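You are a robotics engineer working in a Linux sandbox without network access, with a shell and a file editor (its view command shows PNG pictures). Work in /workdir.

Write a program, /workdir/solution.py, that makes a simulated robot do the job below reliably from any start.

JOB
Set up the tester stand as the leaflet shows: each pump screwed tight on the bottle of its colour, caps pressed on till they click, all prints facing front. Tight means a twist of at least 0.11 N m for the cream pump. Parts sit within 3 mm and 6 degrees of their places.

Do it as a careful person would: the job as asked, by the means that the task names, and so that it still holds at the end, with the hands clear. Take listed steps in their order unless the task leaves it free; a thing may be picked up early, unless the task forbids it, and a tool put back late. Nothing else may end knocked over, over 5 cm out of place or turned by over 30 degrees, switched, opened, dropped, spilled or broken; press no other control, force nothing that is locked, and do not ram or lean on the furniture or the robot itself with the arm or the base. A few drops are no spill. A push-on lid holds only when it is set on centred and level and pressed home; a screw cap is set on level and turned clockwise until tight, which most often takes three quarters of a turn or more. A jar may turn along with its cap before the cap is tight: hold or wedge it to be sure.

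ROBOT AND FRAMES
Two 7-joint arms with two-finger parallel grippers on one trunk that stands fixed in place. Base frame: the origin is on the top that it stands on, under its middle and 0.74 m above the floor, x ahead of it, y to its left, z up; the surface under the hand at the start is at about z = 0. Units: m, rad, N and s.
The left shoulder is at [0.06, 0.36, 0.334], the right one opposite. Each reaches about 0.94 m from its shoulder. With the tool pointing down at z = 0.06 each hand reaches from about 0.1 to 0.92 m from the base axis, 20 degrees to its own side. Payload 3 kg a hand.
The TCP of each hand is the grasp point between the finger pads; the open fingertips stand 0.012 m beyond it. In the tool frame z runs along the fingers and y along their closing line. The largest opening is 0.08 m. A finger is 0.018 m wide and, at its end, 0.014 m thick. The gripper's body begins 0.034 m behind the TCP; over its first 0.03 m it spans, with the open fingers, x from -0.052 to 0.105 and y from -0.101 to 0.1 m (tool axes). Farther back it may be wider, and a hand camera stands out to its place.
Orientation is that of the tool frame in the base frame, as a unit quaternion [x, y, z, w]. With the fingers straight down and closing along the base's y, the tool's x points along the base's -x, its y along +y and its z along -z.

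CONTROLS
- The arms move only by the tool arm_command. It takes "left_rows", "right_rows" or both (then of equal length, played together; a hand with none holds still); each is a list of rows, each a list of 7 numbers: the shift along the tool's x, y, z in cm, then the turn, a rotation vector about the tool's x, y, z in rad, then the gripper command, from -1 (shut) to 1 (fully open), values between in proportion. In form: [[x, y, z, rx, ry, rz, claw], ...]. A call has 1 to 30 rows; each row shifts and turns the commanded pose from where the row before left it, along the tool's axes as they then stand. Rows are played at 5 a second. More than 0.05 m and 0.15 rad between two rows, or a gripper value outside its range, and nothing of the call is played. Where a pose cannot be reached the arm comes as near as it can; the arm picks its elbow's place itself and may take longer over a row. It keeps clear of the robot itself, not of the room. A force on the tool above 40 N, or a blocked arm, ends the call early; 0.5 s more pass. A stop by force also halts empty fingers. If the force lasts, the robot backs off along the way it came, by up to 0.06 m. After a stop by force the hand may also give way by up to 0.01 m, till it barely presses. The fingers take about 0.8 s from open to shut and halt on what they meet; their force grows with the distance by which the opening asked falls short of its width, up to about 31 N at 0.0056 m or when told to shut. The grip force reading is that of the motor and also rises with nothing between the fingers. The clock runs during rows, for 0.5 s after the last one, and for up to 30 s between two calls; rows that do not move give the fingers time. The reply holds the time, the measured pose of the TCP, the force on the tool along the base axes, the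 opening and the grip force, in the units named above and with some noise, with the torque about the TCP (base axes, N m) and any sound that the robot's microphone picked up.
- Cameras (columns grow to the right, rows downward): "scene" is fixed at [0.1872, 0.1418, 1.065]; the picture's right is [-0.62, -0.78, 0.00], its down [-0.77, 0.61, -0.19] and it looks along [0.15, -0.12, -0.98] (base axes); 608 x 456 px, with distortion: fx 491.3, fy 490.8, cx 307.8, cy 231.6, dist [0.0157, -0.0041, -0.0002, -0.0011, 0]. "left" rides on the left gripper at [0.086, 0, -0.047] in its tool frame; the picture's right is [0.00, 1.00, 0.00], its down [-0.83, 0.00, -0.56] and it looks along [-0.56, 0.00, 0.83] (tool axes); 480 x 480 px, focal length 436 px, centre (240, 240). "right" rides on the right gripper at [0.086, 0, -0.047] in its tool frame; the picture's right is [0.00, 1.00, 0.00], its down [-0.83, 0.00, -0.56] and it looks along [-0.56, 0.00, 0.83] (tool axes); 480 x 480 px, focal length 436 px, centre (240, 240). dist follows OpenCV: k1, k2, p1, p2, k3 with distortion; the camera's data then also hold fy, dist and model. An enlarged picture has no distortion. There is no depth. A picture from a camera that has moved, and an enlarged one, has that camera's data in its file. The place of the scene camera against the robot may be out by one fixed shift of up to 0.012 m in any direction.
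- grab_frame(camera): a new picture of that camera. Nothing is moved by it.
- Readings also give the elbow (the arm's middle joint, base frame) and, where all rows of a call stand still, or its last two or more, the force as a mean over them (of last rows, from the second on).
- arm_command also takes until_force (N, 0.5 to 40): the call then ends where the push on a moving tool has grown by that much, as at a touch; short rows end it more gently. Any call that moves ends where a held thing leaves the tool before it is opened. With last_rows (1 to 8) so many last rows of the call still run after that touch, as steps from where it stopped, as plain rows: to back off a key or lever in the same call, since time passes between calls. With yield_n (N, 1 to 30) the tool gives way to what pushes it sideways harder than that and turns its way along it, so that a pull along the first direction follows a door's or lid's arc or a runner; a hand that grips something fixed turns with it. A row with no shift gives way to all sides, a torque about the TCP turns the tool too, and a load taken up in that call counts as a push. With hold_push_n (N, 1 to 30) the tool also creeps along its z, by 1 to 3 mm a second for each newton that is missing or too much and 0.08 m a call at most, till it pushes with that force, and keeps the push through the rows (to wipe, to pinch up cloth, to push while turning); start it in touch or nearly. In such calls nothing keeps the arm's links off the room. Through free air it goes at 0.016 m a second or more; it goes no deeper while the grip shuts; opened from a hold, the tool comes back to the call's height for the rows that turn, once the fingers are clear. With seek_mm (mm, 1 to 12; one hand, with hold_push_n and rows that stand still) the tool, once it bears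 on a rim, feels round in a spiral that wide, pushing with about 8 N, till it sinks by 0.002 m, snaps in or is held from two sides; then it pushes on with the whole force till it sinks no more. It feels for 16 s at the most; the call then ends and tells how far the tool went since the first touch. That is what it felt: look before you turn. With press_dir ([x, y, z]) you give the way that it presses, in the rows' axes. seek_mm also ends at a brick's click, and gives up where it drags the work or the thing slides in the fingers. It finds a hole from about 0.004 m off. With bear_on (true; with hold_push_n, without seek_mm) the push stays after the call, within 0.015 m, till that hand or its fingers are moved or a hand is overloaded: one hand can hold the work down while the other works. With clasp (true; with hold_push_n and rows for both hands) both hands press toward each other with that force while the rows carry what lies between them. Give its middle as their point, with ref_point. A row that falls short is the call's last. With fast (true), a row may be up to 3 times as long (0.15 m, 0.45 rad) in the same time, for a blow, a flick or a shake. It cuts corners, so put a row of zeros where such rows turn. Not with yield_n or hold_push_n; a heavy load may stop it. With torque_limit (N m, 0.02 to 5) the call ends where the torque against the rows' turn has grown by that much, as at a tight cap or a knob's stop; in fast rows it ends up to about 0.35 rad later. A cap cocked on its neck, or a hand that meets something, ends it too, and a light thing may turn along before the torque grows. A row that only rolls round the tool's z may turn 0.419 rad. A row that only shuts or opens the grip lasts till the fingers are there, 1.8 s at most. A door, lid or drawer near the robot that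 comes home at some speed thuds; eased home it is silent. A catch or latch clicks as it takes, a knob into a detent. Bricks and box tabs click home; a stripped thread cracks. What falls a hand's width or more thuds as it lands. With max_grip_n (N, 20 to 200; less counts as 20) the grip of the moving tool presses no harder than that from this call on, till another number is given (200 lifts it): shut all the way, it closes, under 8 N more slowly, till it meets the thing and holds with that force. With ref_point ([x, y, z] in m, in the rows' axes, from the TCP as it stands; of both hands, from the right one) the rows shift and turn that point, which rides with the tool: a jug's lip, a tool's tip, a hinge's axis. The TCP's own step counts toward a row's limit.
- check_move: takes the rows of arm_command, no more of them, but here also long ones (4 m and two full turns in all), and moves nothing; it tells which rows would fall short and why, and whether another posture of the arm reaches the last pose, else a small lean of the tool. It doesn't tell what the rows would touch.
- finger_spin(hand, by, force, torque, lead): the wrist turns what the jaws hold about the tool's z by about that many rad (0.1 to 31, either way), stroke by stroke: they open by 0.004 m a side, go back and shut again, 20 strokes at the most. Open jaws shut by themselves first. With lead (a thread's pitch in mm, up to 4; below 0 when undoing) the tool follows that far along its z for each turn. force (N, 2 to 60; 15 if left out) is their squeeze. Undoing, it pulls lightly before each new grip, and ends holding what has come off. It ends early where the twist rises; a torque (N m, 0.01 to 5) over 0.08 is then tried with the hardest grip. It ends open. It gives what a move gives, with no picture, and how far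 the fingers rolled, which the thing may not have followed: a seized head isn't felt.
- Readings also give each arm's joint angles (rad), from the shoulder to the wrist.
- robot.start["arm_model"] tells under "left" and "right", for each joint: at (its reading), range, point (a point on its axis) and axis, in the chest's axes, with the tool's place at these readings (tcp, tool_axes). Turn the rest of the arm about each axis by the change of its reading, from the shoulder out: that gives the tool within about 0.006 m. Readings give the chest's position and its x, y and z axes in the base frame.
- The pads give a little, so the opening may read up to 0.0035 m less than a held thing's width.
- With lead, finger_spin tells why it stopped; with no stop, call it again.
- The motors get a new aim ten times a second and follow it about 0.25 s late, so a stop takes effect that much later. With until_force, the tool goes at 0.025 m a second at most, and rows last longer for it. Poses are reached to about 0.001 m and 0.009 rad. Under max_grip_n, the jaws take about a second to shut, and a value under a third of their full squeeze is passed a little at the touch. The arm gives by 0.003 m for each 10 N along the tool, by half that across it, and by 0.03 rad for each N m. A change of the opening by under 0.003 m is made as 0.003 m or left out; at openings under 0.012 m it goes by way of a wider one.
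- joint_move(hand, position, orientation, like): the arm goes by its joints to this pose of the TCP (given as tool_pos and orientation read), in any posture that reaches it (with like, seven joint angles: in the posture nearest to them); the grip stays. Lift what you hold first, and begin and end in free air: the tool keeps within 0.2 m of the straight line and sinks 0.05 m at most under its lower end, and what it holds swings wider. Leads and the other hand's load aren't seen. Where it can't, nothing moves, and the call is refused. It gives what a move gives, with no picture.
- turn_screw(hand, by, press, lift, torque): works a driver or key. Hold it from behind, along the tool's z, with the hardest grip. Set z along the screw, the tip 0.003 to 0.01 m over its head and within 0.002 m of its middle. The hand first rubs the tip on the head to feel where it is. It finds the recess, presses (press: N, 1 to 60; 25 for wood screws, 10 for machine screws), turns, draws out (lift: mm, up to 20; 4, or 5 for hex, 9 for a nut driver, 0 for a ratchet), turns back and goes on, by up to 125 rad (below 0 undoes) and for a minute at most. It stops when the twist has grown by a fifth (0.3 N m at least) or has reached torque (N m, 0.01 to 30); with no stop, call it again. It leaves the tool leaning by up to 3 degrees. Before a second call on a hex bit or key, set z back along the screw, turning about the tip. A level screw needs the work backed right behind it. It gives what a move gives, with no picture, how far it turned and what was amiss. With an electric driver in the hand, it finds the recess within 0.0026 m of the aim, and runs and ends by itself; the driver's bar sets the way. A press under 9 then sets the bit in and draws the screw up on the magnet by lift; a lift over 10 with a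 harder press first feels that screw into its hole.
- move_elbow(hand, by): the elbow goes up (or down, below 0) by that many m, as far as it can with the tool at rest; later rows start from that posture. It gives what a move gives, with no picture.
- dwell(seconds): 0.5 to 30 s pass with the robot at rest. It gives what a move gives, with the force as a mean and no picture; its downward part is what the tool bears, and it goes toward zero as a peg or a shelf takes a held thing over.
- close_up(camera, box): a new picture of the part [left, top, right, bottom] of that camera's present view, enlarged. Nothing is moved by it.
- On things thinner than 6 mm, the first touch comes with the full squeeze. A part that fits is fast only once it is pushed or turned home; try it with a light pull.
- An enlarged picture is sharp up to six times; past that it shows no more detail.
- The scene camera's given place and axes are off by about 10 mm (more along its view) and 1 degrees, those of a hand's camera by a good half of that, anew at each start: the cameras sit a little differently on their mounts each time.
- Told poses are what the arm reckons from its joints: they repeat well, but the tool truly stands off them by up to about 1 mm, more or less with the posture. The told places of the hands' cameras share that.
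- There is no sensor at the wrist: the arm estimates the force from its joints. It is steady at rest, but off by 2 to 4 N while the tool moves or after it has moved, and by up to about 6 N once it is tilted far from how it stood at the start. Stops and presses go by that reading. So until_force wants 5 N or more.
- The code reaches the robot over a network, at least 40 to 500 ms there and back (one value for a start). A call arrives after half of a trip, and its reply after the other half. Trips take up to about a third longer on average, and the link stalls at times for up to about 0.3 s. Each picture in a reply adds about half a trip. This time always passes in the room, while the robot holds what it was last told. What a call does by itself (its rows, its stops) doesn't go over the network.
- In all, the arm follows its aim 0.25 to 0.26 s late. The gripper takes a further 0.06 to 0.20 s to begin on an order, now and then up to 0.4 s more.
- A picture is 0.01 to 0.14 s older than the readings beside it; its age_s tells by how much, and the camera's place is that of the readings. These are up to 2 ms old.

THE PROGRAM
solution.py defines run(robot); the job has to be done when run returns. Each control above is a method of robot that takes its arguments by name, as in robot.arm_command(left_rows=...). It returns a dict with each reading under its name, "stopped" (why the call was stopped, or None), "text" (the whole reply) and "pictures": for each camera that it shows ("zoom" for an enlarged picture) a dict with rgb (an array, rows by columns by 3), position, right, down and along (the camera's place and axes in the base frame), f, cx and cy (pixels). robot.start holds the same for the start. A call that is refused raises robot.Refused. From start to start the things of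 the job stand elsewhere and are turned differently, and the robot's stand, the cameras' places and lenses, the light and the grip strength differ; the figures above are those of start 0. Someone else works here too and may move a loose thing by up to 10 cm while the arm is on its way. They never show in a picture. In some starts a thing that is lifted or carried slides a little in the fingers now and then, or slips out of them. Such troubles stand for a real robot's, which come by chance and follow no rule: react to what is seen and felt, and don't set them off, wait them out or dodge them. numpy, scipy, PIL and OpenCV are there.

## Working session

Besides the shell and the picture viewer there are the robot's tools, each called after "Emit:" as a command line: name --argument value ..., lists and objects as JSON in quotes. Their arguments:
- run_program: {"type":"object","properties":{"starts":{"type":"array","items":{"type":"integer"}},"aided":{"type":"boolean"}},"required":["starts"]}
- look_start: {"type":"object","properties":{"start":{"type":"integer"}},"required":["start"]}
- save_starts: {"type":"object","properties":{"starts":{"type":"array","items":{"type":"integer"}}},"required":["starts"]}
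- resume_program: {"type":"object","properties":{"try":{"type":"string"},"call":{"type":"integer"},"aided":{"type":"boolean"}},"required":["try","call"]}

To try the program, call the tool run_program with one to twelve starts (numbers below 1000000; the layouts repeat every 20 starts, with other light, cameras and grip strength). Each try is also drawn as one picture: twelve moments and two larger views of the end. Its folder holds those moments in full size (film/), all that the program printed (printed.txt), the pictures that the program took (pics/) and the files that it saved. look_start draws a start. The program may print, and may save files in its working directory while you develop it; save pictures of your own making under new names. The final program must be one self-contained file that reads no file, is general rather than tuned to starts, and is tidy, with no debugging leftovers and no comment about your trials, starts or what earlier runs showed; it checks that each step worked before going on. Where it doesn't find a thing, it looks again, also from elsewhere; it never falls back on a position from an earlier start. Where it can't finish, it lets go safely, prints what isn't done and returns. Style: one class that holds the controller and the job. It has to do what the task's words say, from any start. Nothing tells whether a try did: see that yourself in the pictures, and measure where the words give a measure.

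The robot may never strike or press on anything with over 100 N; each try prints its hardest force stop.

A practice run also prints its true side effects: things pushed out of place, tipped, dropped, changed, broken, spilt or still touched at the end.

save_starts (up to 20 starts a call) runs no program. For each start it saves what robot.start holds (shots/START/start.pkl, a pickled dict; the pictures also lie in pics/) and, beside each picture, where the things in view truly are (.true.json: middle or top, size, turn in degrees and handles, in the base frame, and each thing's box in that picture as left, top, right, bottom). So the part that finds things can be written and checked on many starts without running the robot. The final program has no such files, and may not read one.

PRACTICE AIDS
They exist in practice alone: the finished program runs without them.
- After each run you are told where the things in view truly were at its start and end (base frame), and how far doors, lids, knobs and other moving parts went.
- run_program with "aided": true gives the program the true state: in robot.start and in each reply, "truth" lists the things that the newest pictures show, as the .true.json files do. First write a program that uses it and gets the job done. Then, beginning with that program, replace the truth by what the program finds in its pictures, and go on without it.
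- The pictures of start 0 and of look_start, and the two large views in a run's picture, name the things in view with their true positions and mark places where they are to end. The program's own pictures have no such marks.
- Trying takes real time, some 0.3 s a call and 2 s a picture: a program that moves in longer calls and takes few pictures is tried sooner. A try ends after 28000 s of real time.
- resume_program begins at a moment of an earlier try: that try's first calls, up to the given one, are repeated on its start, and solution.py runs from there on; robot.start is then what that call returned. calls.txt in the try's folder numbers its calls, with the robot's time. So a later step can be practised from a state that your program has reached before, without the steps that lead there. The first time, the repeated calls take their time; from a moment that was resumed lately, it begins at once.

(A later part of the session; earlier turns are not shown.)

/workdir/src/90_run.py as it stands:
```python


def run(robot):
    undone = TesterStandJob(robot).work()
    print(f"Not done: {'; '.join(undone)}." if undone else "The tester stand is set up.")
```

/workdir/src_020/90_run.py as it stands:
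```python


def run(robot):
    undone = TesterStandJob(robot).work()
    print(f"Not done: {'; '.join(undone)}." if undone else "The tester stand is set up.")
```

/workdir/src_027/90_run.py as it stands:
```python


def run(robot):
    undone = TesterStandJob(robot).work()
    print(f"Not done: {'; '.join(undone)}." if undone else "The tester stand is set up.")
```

Emit:
run_program --starts '[2029,2041,2042,2044,2046,2050,2052,2055]' --aided true

```text
start 2029: the program ran to its end; ended at 1864 s after 964 calls; force stops 0; side effects: none; picture: runs/030_start2029/film.png
truly, at the start (base frame, m): hand cream bottle middle [0.07, 0.128, 0.048], turned 119.0 degrees; hand cream bottle middle [-0.038, 0.16, 0.048], turned -78.0 degrees; hand cream bottle middle [0.08, -0.09, 0.048], turned 145.0 degrees; poster card middle [0.213, 0.187, 0.098], turned -28.0 degrees; price block middle [0.451, -0.023, 0.013], turned 136.0 degrees; cream pump middle [0.603, -0.277, 0.064], turned -11.0 degrees; dust cap middle [0.387, -0.286, 0.015], turned -65.0 degrees; cream pump middle [0.495, -0.256, 0.064], turned -11.0 degrees; dust cap middle [0.416, -0.366, 0.015], turned -40.0 degrees; cream pump middle [0.549, -0.267, 0.064], turned -11.0 degrees; dust cap middle [0.49, -0.46, 0.015], turned -42.0 degrees; leaflet middle [0.554, 0.13, 0.273], turned -45.0 degrees; pump rack middle [0.549, -0.267, 0.037], turned -11.0 degrees
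truly, at the end (base frame, m): hand cream bottle middle [0.18, -0.155, 0.016], turned -54.0 degrees; hand cream bottle middle [0.326, -0.099, 0.06], turned -45.0 degrees; hand cream bottle middle [0.575, -0.009, 0.016], turned 82.0 degrees; poster card middle [0.367, -0.056, 0.102], turned -45.0 degrees; price block middle [0.287, -0.138, 0.025], turned -45.0 degrees; cream pump middle [0.603, -0.277, 0.064], turned -11.0 degrees; dust cap middle [0.387, -0.286, 0.015], turned -65.0 degrees; cream pump middle [0.549, -0.267, 0.064], turned -11.0 degrees; dust cap middle [0.49, -0.46, 0.015], turned -42.0 degrees
[68 139s] DROP block lift from [0.11 0.1  0.1 ]
Setback: dropped.
[89 205s]    set_down block [ 0.3399 -0.5089  0.    ] [0. 0. 1.]
[123 276s] DROP green bottle way from [-0.11  0.01  0.13]
Setback: dropped.
[127 284s]    drag green bottle left [[-0.05, -0.03, 0.08], [-0.08, -0.15, 0.08]]
Setback: the green bottle was not found.
Setback: the green bottle was not found.
Setback: the green bottle was not found.
Setback: the green bottle was not found.
[399 825s] GAVE UP the green bottle in its socket
[423 887s] DROP pink bottle way from [-0.01  0.    0.21]
Setback: dropped.
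[427 893s]    drag pink bottle left [[0.03, -0.11, 0.06], [0.09, -0.16, 0.06]]
[452 957s]    set_down pink bottle [-0.3097  0.0908  0.016 ] [ 0.  1. -0.]
[482 1015s]    set_down pink bottle [-0.2623  0.0909  0.    ] [-0.  0.  1.]
[561 1170s] heard thud, thud
[562 1172s] DROP orange bottle way from [-0.05  0.03  0.23]
Setback: dropped.
Setback: no arm can move the orange bottle.
Setback: no arm can move the orange bottle.
Setback: no arm can move the orange bottle.
Setback: no arm can move the orange bottle.
[691 1351s] GAVE UP the orange bottle in its socket
[704 1379s] heard thud
[705 1382s] DROP pink pump way from [ 0.11 -0.01  0.24]
Setback: dropped.
[791 1577s] DROP cap 2 way from [ 0.   -0.    0.21]
Setback: dropped.
Setback: the block cannot be set in as it lies in the fingers.
Setback: the block cannot be set in as it lies in the fingers.
[862 1707s]    set_down block [ 0.3402 -0.5087  0.    ] [ 0. -0.  1.]
[949 1864s] LEFT ['the green bottle in its socket', 'the orange bottle in its socket', 'the green pump on its bottle', 'the green pump screwed tight', 'the orange pump on its bottle', 'the orange pump screwed tight', 'a cap on the green pump', "the green pump's cap pressed home", 'a cap on the orange pump', "the orange pump's cap pressed home"]
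[949 1864s] real 2194s cpu 335s pictures 268

start 2041: the program ran to its end; ended at 2372 s after 1238 calls; force stops 0; side effects: none; picture: runs/030_start2041/film.png
truly, at the start (base frame, m): hand cream bottle middle [0.248, 0.05, 0.048], turned -46.0 degrees; hand cream bottle middle [0.22, 0.168, 0.048], turned -124.0 degrees; hand cream bottle middle [0.32, 0.057, 0.048], turned -74.0 degrees; poster card middle [0.478, 0.057, 0.098], turned -122.0 degrees; price block middle [0.3, -0.382, 0.013], turned 6.0 degrees; cream pump middle [0.552, -0.479, 0.064], turned -71.0 degrees; dust cap middle [0.366, -0.499, 0.015], turned -60.0 degrees; cream pump middle [0.516, -0.375, 0.064], turned -71.0 degrees; dust cap middle [0.339, -0.556, 0.015], turned -98.0 degrees; cream pump middle [0.534, -0.427, 0.064], turned -71.0 degrees; leaflet middle [0.684, -0.2, 0.273], turned -90.0 degrees; card rest middle [0.478, 0.057, 0.016], turned -122.0 degrees; pump rack middle [0.534, -0.427, 0.037], turned -71.0 degrees
truly, at the end (base frame, m): hand cream bottle middle [0.36, -0.115, 0.06], turned -91.0 degrees; hand cream bottle middle [0.36, -0.2, 0.06], turned -90.0 degrees; hand cream bottle middle [0.36, -0.285, 0.06], turned -90.0 degrees; poster card middle [0.42, -0.2, 0.102], turned -90.0 degrees; price block middle [0.306, -0.2, 0.025], turned -90.0 degrees; cream pump middle [0.36, -0.115, 0.084], turned 153.0 degrees; dust cap middle [0.451, -0.039, 0.023], turned 14.0 degrees; dust cap middle [0.36, -0.285, 0.126], turned 33.0 degrees; cream pump middle [0.36, -0.285, 0.084], turned -109.0 degrees; dust cap middle [0.267, -0.619, 0.015], turned 138.0 degrees
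[54 116s]    set_down block [ 0.3808  0.2493 -0.    ] [0. 0. 1.]
[85 167s] heard thud
[86 170s] DROP green bottle lift from [-0.25 -0.11  0.15]
Setback: dropped.
[92 177s]    drag green bottle right [[-0.3, -0.1, 0.04], [-0.24, -0.14, 0.04]]
[116 235s]    set_down green bottle [ 0.4622 -0.6174  0.016 ] [ 0. -1.  0.]
Setback: the green bottle is no longer where it was seen.
[197 367s] DROP pink bottle way from [-0.25 -0.04  0.19]
Setback: dropped.
[253 470s] DROP orange bottle way from [-0.11 -0.01  0.21]
Setback: dropped.
[299 562s] DROP green pump lift from [0.28 0.19 0.18]
Setback: dropped.
Setback: the fingers met something on their way to the pink pump.
[404 793s] heard thud
[405 795s] DROP pink pump way from [-0.01  0.02  0.42]
Setback: dropped.
Setback: the pink pump was not found.
Setback: the pink pump was not found.
Setback: the pink pump was not found.
[551 1040s] GAVE UP the pink pump on its bottle
[634 1246s] heard thud
[635 1249s] DROP cap 1 way from [-0.16  0.09  0.3 ]
Setback: dropped.
Setback: no arm can move the cap 1.
Setback: no arm can move the cap 1.
Setback: no arm can move the cap 1.
Setback: no arm can move the cap 1.
[684 1339s] GAVE UP a cap on the green pump
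[696 1386s] heard thud
[697 1388s] DROP cap 3 way from [0.21 0.03 0.22]
Setback: dropped.
[764 1507s]    set_down cap 3 [0.2702 0.0893 0.0135] [ 1. -0. -0.]
[898 1736s] DROP block way from [ 0.   -0.06  0.17]
Setback: dropped.
[953 1835s]    drag block left [[0.01, -0.1, 0.04], [-0.05, -0.16, 0.04]]
[1023 1977s]    set_down block [0.2895 0.0587 0.06  ] [-1. -0.  0.]
[1101 2125s]    set_down block [0.2804 0.0996 0.    ] [ 0. -0.  1.]
[1234 2372s] LEFT ['the pink pump on its bottle', 'the pink pump screwed tight', 'a cap on the green pump', "the green pump's cap pressed home", 'a cap on the pink pump', "the pink pump's cap pressed home"]
[1234 2372s] real 2601s cpu 346s pictures 389

start 2042: the program ran to its end; ended at 802 s after 435 calls; force stops 0; side effects: ts bottle2 was dropped, not set down; ts bottle1 was dropped, not set down; ts bottle0 was dropped, not set down; picture: runs/030_start2042/film.png
truly, at the start (base frame, m): hand cream bottle middle [0.246, 0.535, 0.048], turned -61.0 degrees; hand cream bottle middle [0.394, 0.555, 0.048], turned -104.0 degrees; hand cream bottle middle [0.382, 0.423, 0.048], turned -73.0 degrees; poster card middle [0.49, 0.538, 0.098], turned -97.0 degrees; price block middle [0.229, 0.102, 0.013], turned 117.0 degrees; cream pump middle [0.386, -0.195, 0.064], turned -116.0 degrees; dust cap middle [0.415, 0.024, 0.015], turned -126.0 degrees; cream pump middle [0.435, -0.097, 0.064], turned -116.0 degrees; dust cap middle [0.158, -0.039, 0.015], turned -60.0 degrees; cream pump middle [0.411, -0.146, 0.064], turned -116.0 degrees; dust cap middle [0.231, -0.04, 0.015], turned 3.0 degrees; leaflet middle [0.684, 0.2, 0.273], turned -90.0 degrees; card rest middle [0.49, 0.538, 0.016], turned -97.0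 degrees; pump rack middle [0.411, -0.146, 0.037], turned -116.0 degrees
truly, at the end (base frame, m): hand cream bottle middle [0.36, 0.285, 0.06], turned -90.0 degrees; hand cream bottle middle [0.483, 0.387, 0.016], turned -82.0 degrees; hand cream bottle middle [0.564, -0.048, 0.022], turned -81.0 degrees; poster card middle [0.42, 0.2, 0.102], turned -90.0 degrees; price block middle [0.306, 0.2, 0.025], turned -90.0 degrees; cream pump middle [0.36, 0.285, 0.084], turned 103.0 degrees; dust cap middle [0.36, 0.285, 0.126], turned 162.0 degrees; cream pump middle [0.435, -0.097, 0.064], turned -116.0 degrees; dust cap middle [0.158, -0.039, 0.015], turned -60.0 degrees; cream pump middle [0.411, -0.146, 0.064], turned -116.0 degrees; dust cap middle [0.231, -0.04, 0.015], turned 3.0 degrees
[67 110s] heard thud
[68 113s] DROP green bottle way from [-0.14 -0.03  0.15]
Setback: dropped.
[85 146s]    set_down green bottle [0.2795 0.6503 0.    ] [ 0. -0.  1.]
[142 233s] DROP pink bottle way from [-0.18  0.07  0.18]
Setback: dropped.
Setback: no arm can move the pink bottle.
Setback: no arm can move the pink bottle.
Setback: no arm can move the pink bottle.
Setback: no arm can move the pink bottle.
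[146 240s] GAVE UP the pink bottle in its socket
[168 303s] heard thud
[169 306s] DROP orange bottle way from [0.06 0.13 0.29]
Setback: dropped.
Setback: no arm can move the orange bottle.
Setback: no arm can move the orange bottle.
Setback: no arm can move the orange bottle.
Setback: no arm can move the orange bottle.
[176 318s] GAVE UP the orange bottle in its socket
[258 522s] heard thud
[259 524s] DROP cap 1 way from [0.05 0.05 0.18]
Setback: dropped.
[343 668s] heard thud
[344 671s] DROP block way from [ 0.04 -0.09  0.15]
Setback: dropped.
Setback: the card does not sit in its place.
Setback: the card does not sit in its place.
[432 802s] LEFT ['the pink bottle in its socket', 'the orange bottle in its socket', 'the pink pump on its bottle', 'the pink pump screwed tight', 'the orange pump on its bottle', 'the orange pump screwed tight', 'a cap on the pink pump', "the pink pump's cap pressed home", 'a cap on the orange pump', "the orange pump's cap pressed home"]
[432 802s] real 960s cpu 155s pictures 104

start 2044: the program ran to its end; ended at 1658 s after 795 calls; force stops 4, the hardest at 52 N; side effects: none; picture: runs/030_start2044/film.png
truly, at the start (base frame, m): hand cream bottle middle [0.112, -0.035, 0.048], turned 89.0 degrees; hand cream bottle middle [0.03, 0.09, 0.048], turned -36.0 degrees; hand cream bottle middle [0.205, -0.093, 0.048], turned -28.0 degrees; poster card middle [0.271, 0.135, 0.098], turned -71.0 degrees; price block middle [0.378, -0.418, 0.013], turned 171.0 degrees; cream pump middle [0.705, -0.307, 0.064], turned -43.0 degrees; dust cap middle [0.617, -0.362, 0.015], turned -10.0 degrees; cream pump middle [0.624, -0.232, 0.064], turned -43.0 degrees; dust cap middle [0.521, -0.492, 0.015], turned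 174.0 degrees; cream pump middle [0.664, -0.269, 0.064], turned -43.0 degrees; dust cap middle [0.677, -0.402, 0.015], turned -82.0 degrees; leaflet middle [0.625, 0.059, 0.273], turned -45.0 degrees; pump rack middle [0.664, -0.269, 0.037], turned -43.0 degrees
truly, at the end (base frame, m): hand cream bottle middle [0.255, -0.012, 0.016], turned -44.0 degrees; hand cream bottle middle [0.396, -0.17, 0.06], turned -45.0 degrees; hand cream bottle middle [0.456, -0.23, 0.06], turned -45.0 degrees; poster card middle [0.439, -0.127, 0.102], turned -45.0 degrees; price block middle [0.444, 0.019, 0.01], turned 111.0 degrees; cream pump middle [0.705, -0.307, 0.064], turned -43.0 degrees; dust cap middle [0.456, -0.23, 0.126], turned -74.0 degrees; cream pump middle [0.396, -0.17, 0.084], turned 172.0 degrees; dust cap middle [0.396, -0.17, 0.126], turned -150.0 degrees; cream pump middle [0.456, -0.23, 0.084], turned 149.0 degrees; dust cap middle [0.677, -0.402, 0.015], turned -81.0 degrees
[-0.2, -0.02, 0.05], [-0.27, -0.04, 0.05]]
[81 178s] STOP arm_command stopped in row 6 (right hand): the force on the tool passed its limit at 40 N (the readings are from after the stop); the commande
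Setback: a hand met something hard.
Setback: the green bottle is no longer where it was seen.
[87 200s] GAVE UP the green bottle in its socket
[109 242s] heard thud
[110 244s] DROP pink bottle way from [ 0.   -0.01  0.17]
Setback: dropped.
[114 251s]    drag pink bottle right [[0.08, 0.04, 0.09], [0.21, 0.04, 0.09]]
[139 301s]    drag pink bottle right [[0.14, 0.05, 0.07], [0.2, -0.01, 0.07]]
[150 330s]    drag pink bottle right [[0.16, 0.04, 0.05], [0.22, -0.07, 0.05]]
[211 443s] heard thud
[212 446s] DROP orange bottle way from [-0.1  -0.08  0.2 ]
Setback: dropped.
[228 479s]    set_down orange bottle [ 0.1285 -0.1541  0.016 ] [ 0.  1. -0.]
[255 534s]    set_down orange bottle [ 0.1285 -0.1541  0.016 ] [ 0.  1. -0.]
[277 583s]    set_down orange bottle [ 0.1285 -0.1541  0.016 ] [ 0.  1. -0.]
[301 630s] STOP arm_command stopped in row 7 (left hand): the held thing left the tool; the commanded pose is now the measured one
Setback: the orange bottle slipped out of the fingers.
[318 668s]    set_down orange bottle [ 0.1285 -0.1541  0.016 ] [ 0.  1. -0.]
[342 718s]    set_down orange bottle [ 0.1283 -0.0872  0.016 ] [-0.  1. -0.]
[524 1108s] heard thud, thud
[525 1111s] DROP cap 2 way from [ 0.11 -0.01  0.19]
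Setback: dropped.
[544 1174s]    set_down cap 2 [ 0.5381 -0.5086  0.0225] [-0.94  0.   -0.34]
Setback: the cap 2 stopped 7 mm short of its seat.
[594 1274s]    set_down cap 2 [ 0.5319 -0.5068  0.0135] [ 1. -0.  0.]
Setback: the cap 2 does not sit in its place.
[679 1414s] heard thud, thud
[680 1416s] DROP cap 3 way from [0.13 0.01 0.2 ]
Setback: dropped.
[742 1533s] STOP joint_move stopped (right hand): the held thing left the tool; the commanded pose is now the measured one
[742 1533s] heard thud
Setback: the block slipped out of the fingers.
[746 1541s]    drag block right [[-0.02, 0.16, 0.03], [-0.06, 0.15, 0.03]]
Setback: no arm can move the block.
Setback: no arm can move the block.
Setback: no arm can move the block.
Setback: no arm can move the block.
[757 1572s] GAVE UP the price block in its slot
[790 1658s] LEFT ['the green bottle in its socket', 'the green pump on its bottle', 'the green pump screwed tight', 'a cap on the green pump', "the green pump's cap pressed home", 'the price block in its slot']
[790 1658s] real 2212s cpu 408s pictures 180

start 2046: the program ran to its end; ended at 4101 s after 1665 calls; force stops 1, the hardest at 50 N; side effects: ts cover0 on the floor; picture: runs/030_start2046/film.png
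truly, at the start (base frame, m): hand cream bottle middle [0.383, 0.346, 0.048], turned -66.0 degrees; hand cream bottle middle [0.307, 0.5, 0.048], turned -35.0 degrees; hand cream bottle middle [0.317, 0.292, 0.048], turned -13.0 degrees; poster card middle [0.535, 0.245, 0.098], turned -101.0 degrees; price block middle [0.174, 0.082, 0.013], turned 99.0 degrees; cream pump middle [0.414, -0.284, 0.064], turned -123.0 degrees; dust cap middle [0.303, -0.194, 0.015], turned -68.0 degrees; cream pump middle [0.473, -0.191, 0.064], turned -123.0 degrees; dust cap middle [0.28, -0.13, 0.015], turned -108.0 degrees; cream pump middle [0.444, -0.237, 0.064], turned -123.0 degrees; dust cap middle [0.222, -0.216, 0.015], turned 130.0 degrees; pump rack middle [0.444, -0.237, 0.037], turned -123.0 degrees; leaflet middle [0.684, 0.05, 0.273], turned -90.0 degrees; card rest middle [0.535, 0.245, 0.016], turned -101.0 degrees
truly, at the end (base frame, m): hand cream bottle middle [0.36, 0.135, 0.06], turned -90.0 degrees; hand cream bottle middle [0.36, 0.05, 0.06], turned -90.0 degrees; hand cream bottle middle [0.36, -0.035, 0.06], turned -89.0 degrees; poster card middle [0.42, 0.05, 0.102], turned -90.0 degrees; price block middle [0.306, 0.05, 0.025], turned -90.0 degrees; cream pump middle [0.36, 0.135, 0.084], turned 112.0 degrees; cream pump middle [0.36, 0.05, 0.084], turned 64.0 degrees; dust cap middle [0.227, 0.007, 0.014], turned -174.0 degrees; cream pump middle [0.36, -0.035, 0.084], turned 100.0 degrees; dust cap middle [0.361, 0.093, 0.026], turned 88.0 degrees
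98 201s]    set_down green bottle [ 0.3828 -0.4501  0.016 ] [-0. -1.  0.]
[162 317s] heard thud
[163 320s] DROP pink bottle lift from [-0.48 -0.04  0.16]
Setback: dropped.
[179 353s] STOP joint_move stopped (left hand): the held thing left the tool; the commanded pose is now the measured one
[179 353s] heard thud
Setback: the pink bottle slipped out of the fingers.
[183 363s]    drag pink bottle left [[-0.29, -0.04, 0.05], [-0.4, 0.02, 0.05]]
[191 384s] STOP arm_command stopped in row 6 (left hand): the force on the tool passed its limit at 50 N (the readings are from after the stop); the commanded
Setback: a hand met something hard.
[193 390s]    drag pink bottle left [[-0.29, -0.04, 0.05], [-0.4, 0.02, 0.05]]
[247 506s] heard thud
[248 509s] DROP orange bottle lift from [-0.24 -0.05  0.16]
Setback: dropped.
[478 1069s] heard thud
[479 1072s] DROP cap 1 way from [-0.03  0.    0.21]
Setback: dropped.
Setback: the cap 1 was not found.
Setback: the cap 1 was not found.
Setback: the cap 1 was not found.
Setback: the cap 1 was not found.
[687 1568s] GAVE UP a cap on the green pump
[698 1598s] heard thud, thud
[699 1601s] DROP cap 2 way from [ 0.06 -0.02  0.21]
Setback: dropped.
Setback: the cap 2 was not found.
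Setback: the cap 2 was not found.
Setback: the cap 2 was not found.
Setback: the cap 2 was not found.
[907 2087s] GAVE UP a cap on the pink pump
[920 2121s] DROP cap 3 lift from [ 0.24 -0.06  0.12]
Setback: dropped.
[948 2198s] heard thud, thud, thud, thud
Setback: the cap 3 was not found.
Setback: the cap 3 was not found.
Setback: the cap 3 was not found.
Setback: the cap 3 was not found.
[1132 2685s] GAVE UP a cap on the orange pump
[1143 2734s] DROP block lift from [-0.03 -0.18  0.09]
Setback: dropped.
[1227 2925s]    set_down block [0.3712 0.3591 0.06  ] [-1.  0. -0.]
[1305 3149s]    set_down block [0.3804 0.3999 0.    ] [-0. -0.  1.]
[1391 3374s] STOP arm_command stopped in row 8 (left hand): the held thing left the tool; the commanded pose is now the measured one
Setback: the block slipped out of the fingers.
[1446 3527s]    drag block left [[0.05, -0.04, 0.05], [0.19, -0.17, 0.05]]
[1518 3764s]    set_down block [0.3804 0.3999 0.    ] [ 0. -0.  1.]
Setback: the card does not sit in its place.
[1664 4101s] LEFT ['a cap on the green pump', "the green pump's cap pressed home", 'a cap on the pink pump', "the pink pump's cap pressed home", 'a cap on the orange pump', "the orange pump's cap pressed home"]
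[1664 4101s] real 4708s cpu 1206s pictures 587

start 2050: the program ran to its end; ended at 2225 s after 1065 calls; force stops 0; side effects: none; picture: runs/030_start2050/film.png
truly, at the start (base frame, m): hand cream bottle middle [0.281, 0.424, 0.048], turned -59.0 degrees; hand cream bottle middle [0.206, 0.507, 0.048], turned 95.0 degrees; hand cream bottle middle [0.314, 0.357, 0.048], turned -84.0 degrees; poster card middle [0.436, 0.374, 0.098], turned -123.0 degrees; price block middle [0.475, 0.159, 0.013], turned -89.0 degrees; cream pump middle [0.553, -0.186, 0.064], turned -55.0 degrees; dust cap middle [0.275, -0.089, 0.015], turned -97.0 degrees; cream pump middle [0.49, -0.096, 0.064], turned -55.0 degrees; dust cap middle [0.22, -0.209, 0.015], turned -47.0 degrees; cream pump middle [0.522, -0.141, 0.064], turned -55.0 degrees; dust cap middle [0.3, -0.235, 0.015], turned -118.0 degrees; leaflet middle [0.681, 0.102, 0.273], turned -90.0 degrees; pump rack middle [0.522, -0.141, 0.037], turned -55.0 degrees; card rest middle [0.436, 0.374, 0.016], turned -123.0 degrees
truly, at the end (base frame, m): hand cream bottle middle [0.36, 0.185, 0.06], turned -89.0 degrees; hand cream bottle middle [0.469, 0.339, 0.032], turned -23.0 degrees; hand cream bottle middle [0.36, 0.015, 0.06], turned -89.0 degrees; poster card middle [0.42, 0.1, 0.102], turned -90.0 degrees; price block middle [0.306, 0.1, 0.025], turned -90.0 degrees; cream pump middle [0.36, 0.185, 0.084], turned -81.0 degrees; dust cap middle [0.36, 0.015, 0.126], turned -101.0 degrees; cream pump middle [0.49, -0.096, 0.064], turned -56.0 degrees; dust cap middle [0.396, 0.203, 0.04], turned 103.0 degrees; cream pump middle [0.36, 0.015, 0.084], turned 134.0 degrees;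 dust cap middle [0.3, -0.235, 0.015], turned -118.0 degrees
[47 67s]    drag block right [[-0.06, 0.12, 0.03], [-0.05, 0.16, 0.03]]
[73 174s]    set_down block [ 0.38   -0.3498 -0.    ] [-0.  0.  1.]
[110 241s] heard thud
[111 243s] DROP green bottle way from [-0.07  0.04  0.24]
Setback: dropped.
[133 281s]    set_down green bottle [0.4257 0.6003 0.016 ] [-0. -1.  0.]
[187 376s] heard thud
[188 378s] DROP pink bottle way from [-0.23  0.13  0.21]
Setback: dropped.
Setback: no arm can move the pink bottle.
Setback: no arm can move the pink bottle.
Setback: no arm can move the pink bottle.
Setback: no arm can move the pink bottle.
[193 384s] GAVE UP the pink bottle in its socket
[215 454s] DROP orange bottle lift from [-0.34 -0.05  0.13]
Setback: dropped.
[221 464s]    drag orange bottle left [[-0.33, -0.14, 0.05], [-0.52, -0.09, 0.05]]
[360 776s] DROP orange pump lift from [0.24 0.16 0.16]
Setback: dropped.
[454 979s] heard thud
[455 981s] DROP cap 1 way from [0.06 0.01 0.21]
Setback: dropped.
Setback: the cap 1 was not found.
Setback: the cap 1 was not found.
Setback: the cap 1 was not found.
Setback: the cap 1 was not found.
[673 1464s] GAVE UP a cap on the green pump
[689 1500s] DROP cap 3 way from [ 0.09 -0.    0.21]
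Setback: dropped.
[773 1662s] heard thud, thud
[774 1664s] DROP block way from [0.25 0.03 0.43]
Setback: dropped.
[837 1804s]    set_down block [0.3877 0.5594 0.06  ] [-1. -0.  0.]
[918 1970s]    set_down block [ 0.3285  0.5501 -0.    ] [ 0. -0.  1.]
[1057 2225s] LEFT ['the pink bottle in its socket', 'the pink pump on its bottle', 'the pink pump screwed tight', 'a cap on the green pump', "the green pump's cap pressed home", 'a cap on the pink pump', "the pink pump's cap pressed home"]
[1057 2225s] real 2586s cpu 535s pictures 318

start 2052: the program ran to its end; ended at 1443 s after 671 calls; force stops 3, the hardest at 40 N; side effects: none; picture: runs/030_start2052/film.png
truly, at the start (base frame, m): hand cream bottle middle [0.212, 0.134, 0.048], turned -42.0 degrees; hand cream bottle middle [0.418, 0.338, 0.048], turned -104.0 degrees; hand cream bottle middle [0.282, 0.06, 0.048], turned -146.0 degrees; poster card middle [0.508, 0.208, 0.098], turned -78.0 degrees; price block middle [0.208, -0.055, 0.013], turned 89.0 degrees; cream pump middle [0.464, -0.403, 0.064], turned -97.0 degrees; dust cap middle [0.261, -0.313, 0.015], turned -89.0 degrees; cream pump middle [0.477, -0.294, 0.064], turned -97.0 degrees; dust cap middle [0.212, -0.318, 0.015], turned -100.0 degrees; cream pump middle [0.47, -0.349, 0.064], turned -97.0 degrees; dust cap middle [0.359, -0.426, 0.015], turned -113.0 degrees; leaflet middle [0.684, -0.1, 0.273], turned -90.0 degrees; pump rack middle [0.47, -0.349, 0.037], turned -97.0 degrees; card rest middle [0.508, 0.208, 0.016], turned -78.0 degrees
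truly, at the end (base frame, m): hand cream bottle middle [0.249, 0.028, 0.023], turned 93.0 degrees; hand cream bottle middle [0.338, 0.229, 0.016], turned -161.0 degrees; hand cream bottle middle [0.585, -0.665, 0.022], turned 141.0 degrees; poster card middle [0.42, -0.1, 0.102], turned -90.0 degrees; price block middle [0.305, -0.1, 0.025], turned -90.0 degrees; cream pump middle [0.464, -0.403, 0.064], turned -97.0 degrees; dust cap middle [0.259, -0.308, 0.015], turned -72.0 degrees; cream pump middle [0.476, -0.294, 0.064], turned -97.0 degrees; dust cap middle [0.212, -0.318, 0.015], turned -100.0 degrees; cream pump middle [0.47, -0.349, 0.064], turned -97.0 degrees; dust cap middle [0.359, -0.426, 0.015], turned -113.0 degrees
96 480s]    drag orange bottle left [[-0.06, -0.11, 0.06], [0.07, -0.11, 0.06]]
[207 510s] STOP arm_command stopped in row 1 (left hand): the force on the tool passed its limit at 40 N (the readings are from after the stop); the commanded
Setback: a hand met something hard.
[207 511s]    drag orange bottle left [[0.07, -0.11, 0.06], [0.07, -0.15, 0.06]]
[217 535s]    drag orange bottle left [[-0.07, -0.11, 0.06], [0.12, -0.11, 0.06]]
[231 579s]    drag orange bottle left [[0.08, -0.11, 0.04], [0.08, -0.15, 0.04]]
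[254 632s]    set_down orange bottle [0.5133 0.484  0.016 ] [-0.  1. -0.]
[285 692s] STOP joint_move stopped (left hand): the held thing left the tool; the commanded pose is now the measured one
[285 692s] heard thud, thud
Setback: the orange bottle slipped out of the fingers.
[310 745s]    drag orange bottle right [[0.37, 0.2, 0.04], [0.48, 0.13, 0.04]]
[331 794s] STOP arm_command stopped in row 6 (right hand): the held thing left the tool; the commanded pose is now the measured one
Setback: the orange bottle slipped out of the fingers.
[349 827s]    set_down orange bottle [ 0.4139 -0.633   0.016 ] [ 0. -1.  0.]
[374 870s] STOP joint_move stopped (right hand): the held thing left the tool; the commanded pose is now the measured one
[374 870s] heard thud
Setback: the orange bottle slipped out of the fingers.
[374 875s] GAVE UP the orange bottle in its socket
[395 919s] heard thud
[396 922s] DROP block way from [-0.01 -0.08  0.15]
Setback: dropped.
[455 1014s]    set_down block [ 0.3933 -0.5495  0.06  ] [-1. -0. -0.]
[456 1014s] STOP joint_move stopped (right hand): the held thing left the tool; the commanded pose is now the measured one
[456 1014s] heard thud
Setback: the block slipped out of the fingers.
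[488 1097s]    set_down block [0.3799 0.4505 0.    ] [-0.  0.  1.]
[528 1166s]    set_down block [ 0.3933 -0.5495  0.06  ] [-1. -0. -0.]
[559 1246s]    set_down block [ 0.3804 -0.5995 -0.    ] [ 0. -0.  1.]
[665 1443s] LEFT ['the green bottle in its socket', 'the pink bottle in its socket', 'the orange bottle in its socket', 'the green pump on its bottle', 'the green pump screwed tight', 'the pink pump on its bottle', 'the pink pump screwed tight', 'the orange pump on its bottle', 'the orange pump screwed tight', 'a cap on the green pump', "the green pump's cap pressed home", 'a cap on the pink pump', "the pink pump's cap pressed home", 'a cap on the orange pump', "the orange pump's cap pressed home"]
[665 1443s] real 1679s cpu 312s pictures 164

start 2055: the program ran to its end; ended at 2405 s after 1150 calls; force stops 1, the hardest at 54 N; side effects: ts bottle2 was dropped, not set down; ts bottle0 was dropped, not set down; ts bottle1 was dropped, not set down; picture: runs/030_start2055/film.png
truly, at the start (base frame, m): hand cream bottle middle [0.288, 0.102, 0.048], turned -28.0 degrees; hand cream bottle middle [0.309, 0.178, 0.048], turned -136.0 degrees; hand cream bottle middle [0.33, 0.042, 0.048], turned 5.0 degrees; poster card middle [0.491, 0.105, 0.098], turned -53.0 degrees; price block middle [0.256, -0.054, 0.013], turned -91.0 degrees; cream pump middle [0.368, -0.543, 0.064], turned -118.0 degrees; dust cap middle [0.277, -0.415, 0.015], turned -77.0 degrees; cream pump middle [0.42, -0.446, 0.064], turned -118.0 degrees; dust cap middle [0.284, -0.47, 0.015], turned -71.0 degrees; cream pump middle [0.394, -0.495, 0.064], turned -118.0 degrees; dust cap middle [0.27, -0.565, 0.015], turned -101.0 degrees; leaflet middle [0.68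, -0.197, 0.273], turned -89.0 degrees; pump rack middle [0.394, -0.495, 0.037], turned -118.0 degrees; card rest middle [0.491, 0.105, 0.016], turned -53.0 degrees
truly, at the end (base frame, m): hand cream bottle middle [0.36, -0.115, 0.06], turned -90.0 degrees; hand cream bottle middle [0.36, -0.201, 0.06], turned -90.0 degrees; hand cream bottle middle [0.36, -0.285, 0.06], turned -90.0 degrees; poster card middle [0.42, -0.2, 0.102], turned -90.0 degrees; price block middle [0.306, -0.2, 0.025], turned -90.0 degrees; cream pump middle [0.36, -0.115, 0.084], turned 158.0 degrees; dust cap middle [0.36, -0.115, 0.126], turned 162.0 degrees; cream pump middle [0.36, -0.201, 0.085], turned 119.0 degrees; dust cap middle [0.36, -0.201, 0.126], turned 31.0 degrees; cream pump middle [0.236, -0.312, 0.014], turned -134.0 degrees; dust cap middle [0.462, -0.403, 0.014], turned 39.0 degrees
d
[143 258s] DROP pink bottle way from [-0.16  0.03  0.2 ]
Setback: dropped.
[147 263s]    drag pink bottle right [[-0.19, 0.12, 0.05], [-0.19, 0.04, 0.05]]
[168 320s]    set_down pink bottle [ 0.3278 -0.7002  0.016 ] [ 0. -1. -0.]
[237 448s]    set_down orange bottle [ 0.2805 -0.7002 -0.    ] [0. 0. 1.]
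[268 503s] DROP orange bottle way from [0.35 0.02 0.22]
Setback: dropped.
[450 926s] heard thud
[451 928s] DROP orange pump way from [0.15 0.03 0.25]
Setback: dropped.
Setback: the fingers met something on their way to the orange pump.
Setback: the fingers met something on their way to the orange pump.
Setback: the fingers met something on their way to the orange pump.
[500 1057s] STOP joint_move stopped (left hand): the force on the tool passed its limit at 54 N (the readings are from after the stop); the commanded pose is 
Setback: a hand met something hard.
[500 1059s] GAVE UP the orange pump on its bottle
[520 1107s] DROP cap 1 way from [0.19 0.   0.09]
Setback: dropped.
[527 1121s]    drag cap 1 right [[0.17, -0.02, 0.04], [0.2, -0.05, 0.04]]
[540 1156s]    drag cap 1 right [[0.17, -0.02, 0.04], [0.21, -0.04, 0.04]]
[553 1189s]    drag cap 1 left [[0.19, -0.03, 0.04], [0.2, -0.07, 0.04]]
[570 1242s]    drag cap 1 left [[0.18, -0.05, 0.04], [0.22, -0.03, 0.04]]
[589 1297s]    drag cap 1 right [[0.16, -0.04, 0.04], [0.2, -0.05, 0.04]]
Setback: the cap 1 does not come to lie as it is needed.
[602 1332s]    drag cap 1 right [[0.17, -0.05, 0.04], [0.21, -0.03, 0.04]]
[615 1366s]    drag cap 1 right [[0.18, -0.04, 0.04], [0.2, -0.08, 0.04]]
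[644 1437s]    set_down cap 1 [ 0.3407 -0.7104  0.0135] [1. 0. 0.]
Setback: the cap 1 does not sit in its place.
[742 1618s] DROP cap 2 way from [ 0.26 -0.13  0.23]
Setback: dropped.
[744 1620s] heard thud
[855 1862s] heard thud
[856 1865s] DROP block way from [-0.01 -0.05  0.25]
Setback: dropped.
Setback: the fingers did not close on the block.
[967 2090s]    set_down block [0.2675 0.1029 0.0239] [0.24 0.97 0.04]
[1008 2154s]    set_down block [0.2894 0.059  0.06  ] [-1. -0. -0.]
[1042 2233s]    set_down block [ 0.4805 -0.6501 -0.    ] [-0. -0.  1.]
[1100 2328s] STOP arm_command stopped in row 8 (right hand): the held thing left the tool; the commanded pose is now the measured one
Setback: the card slipped out of the fingers.
[1144 2405s] LEFT ['the orange pump on its bottle', 'the orange pump screwed tight', 'a cap on the orange pump', "the orange pump's cap pressed home"]
[1144 2405s] real 2757s cpu 475s pictures 285
```

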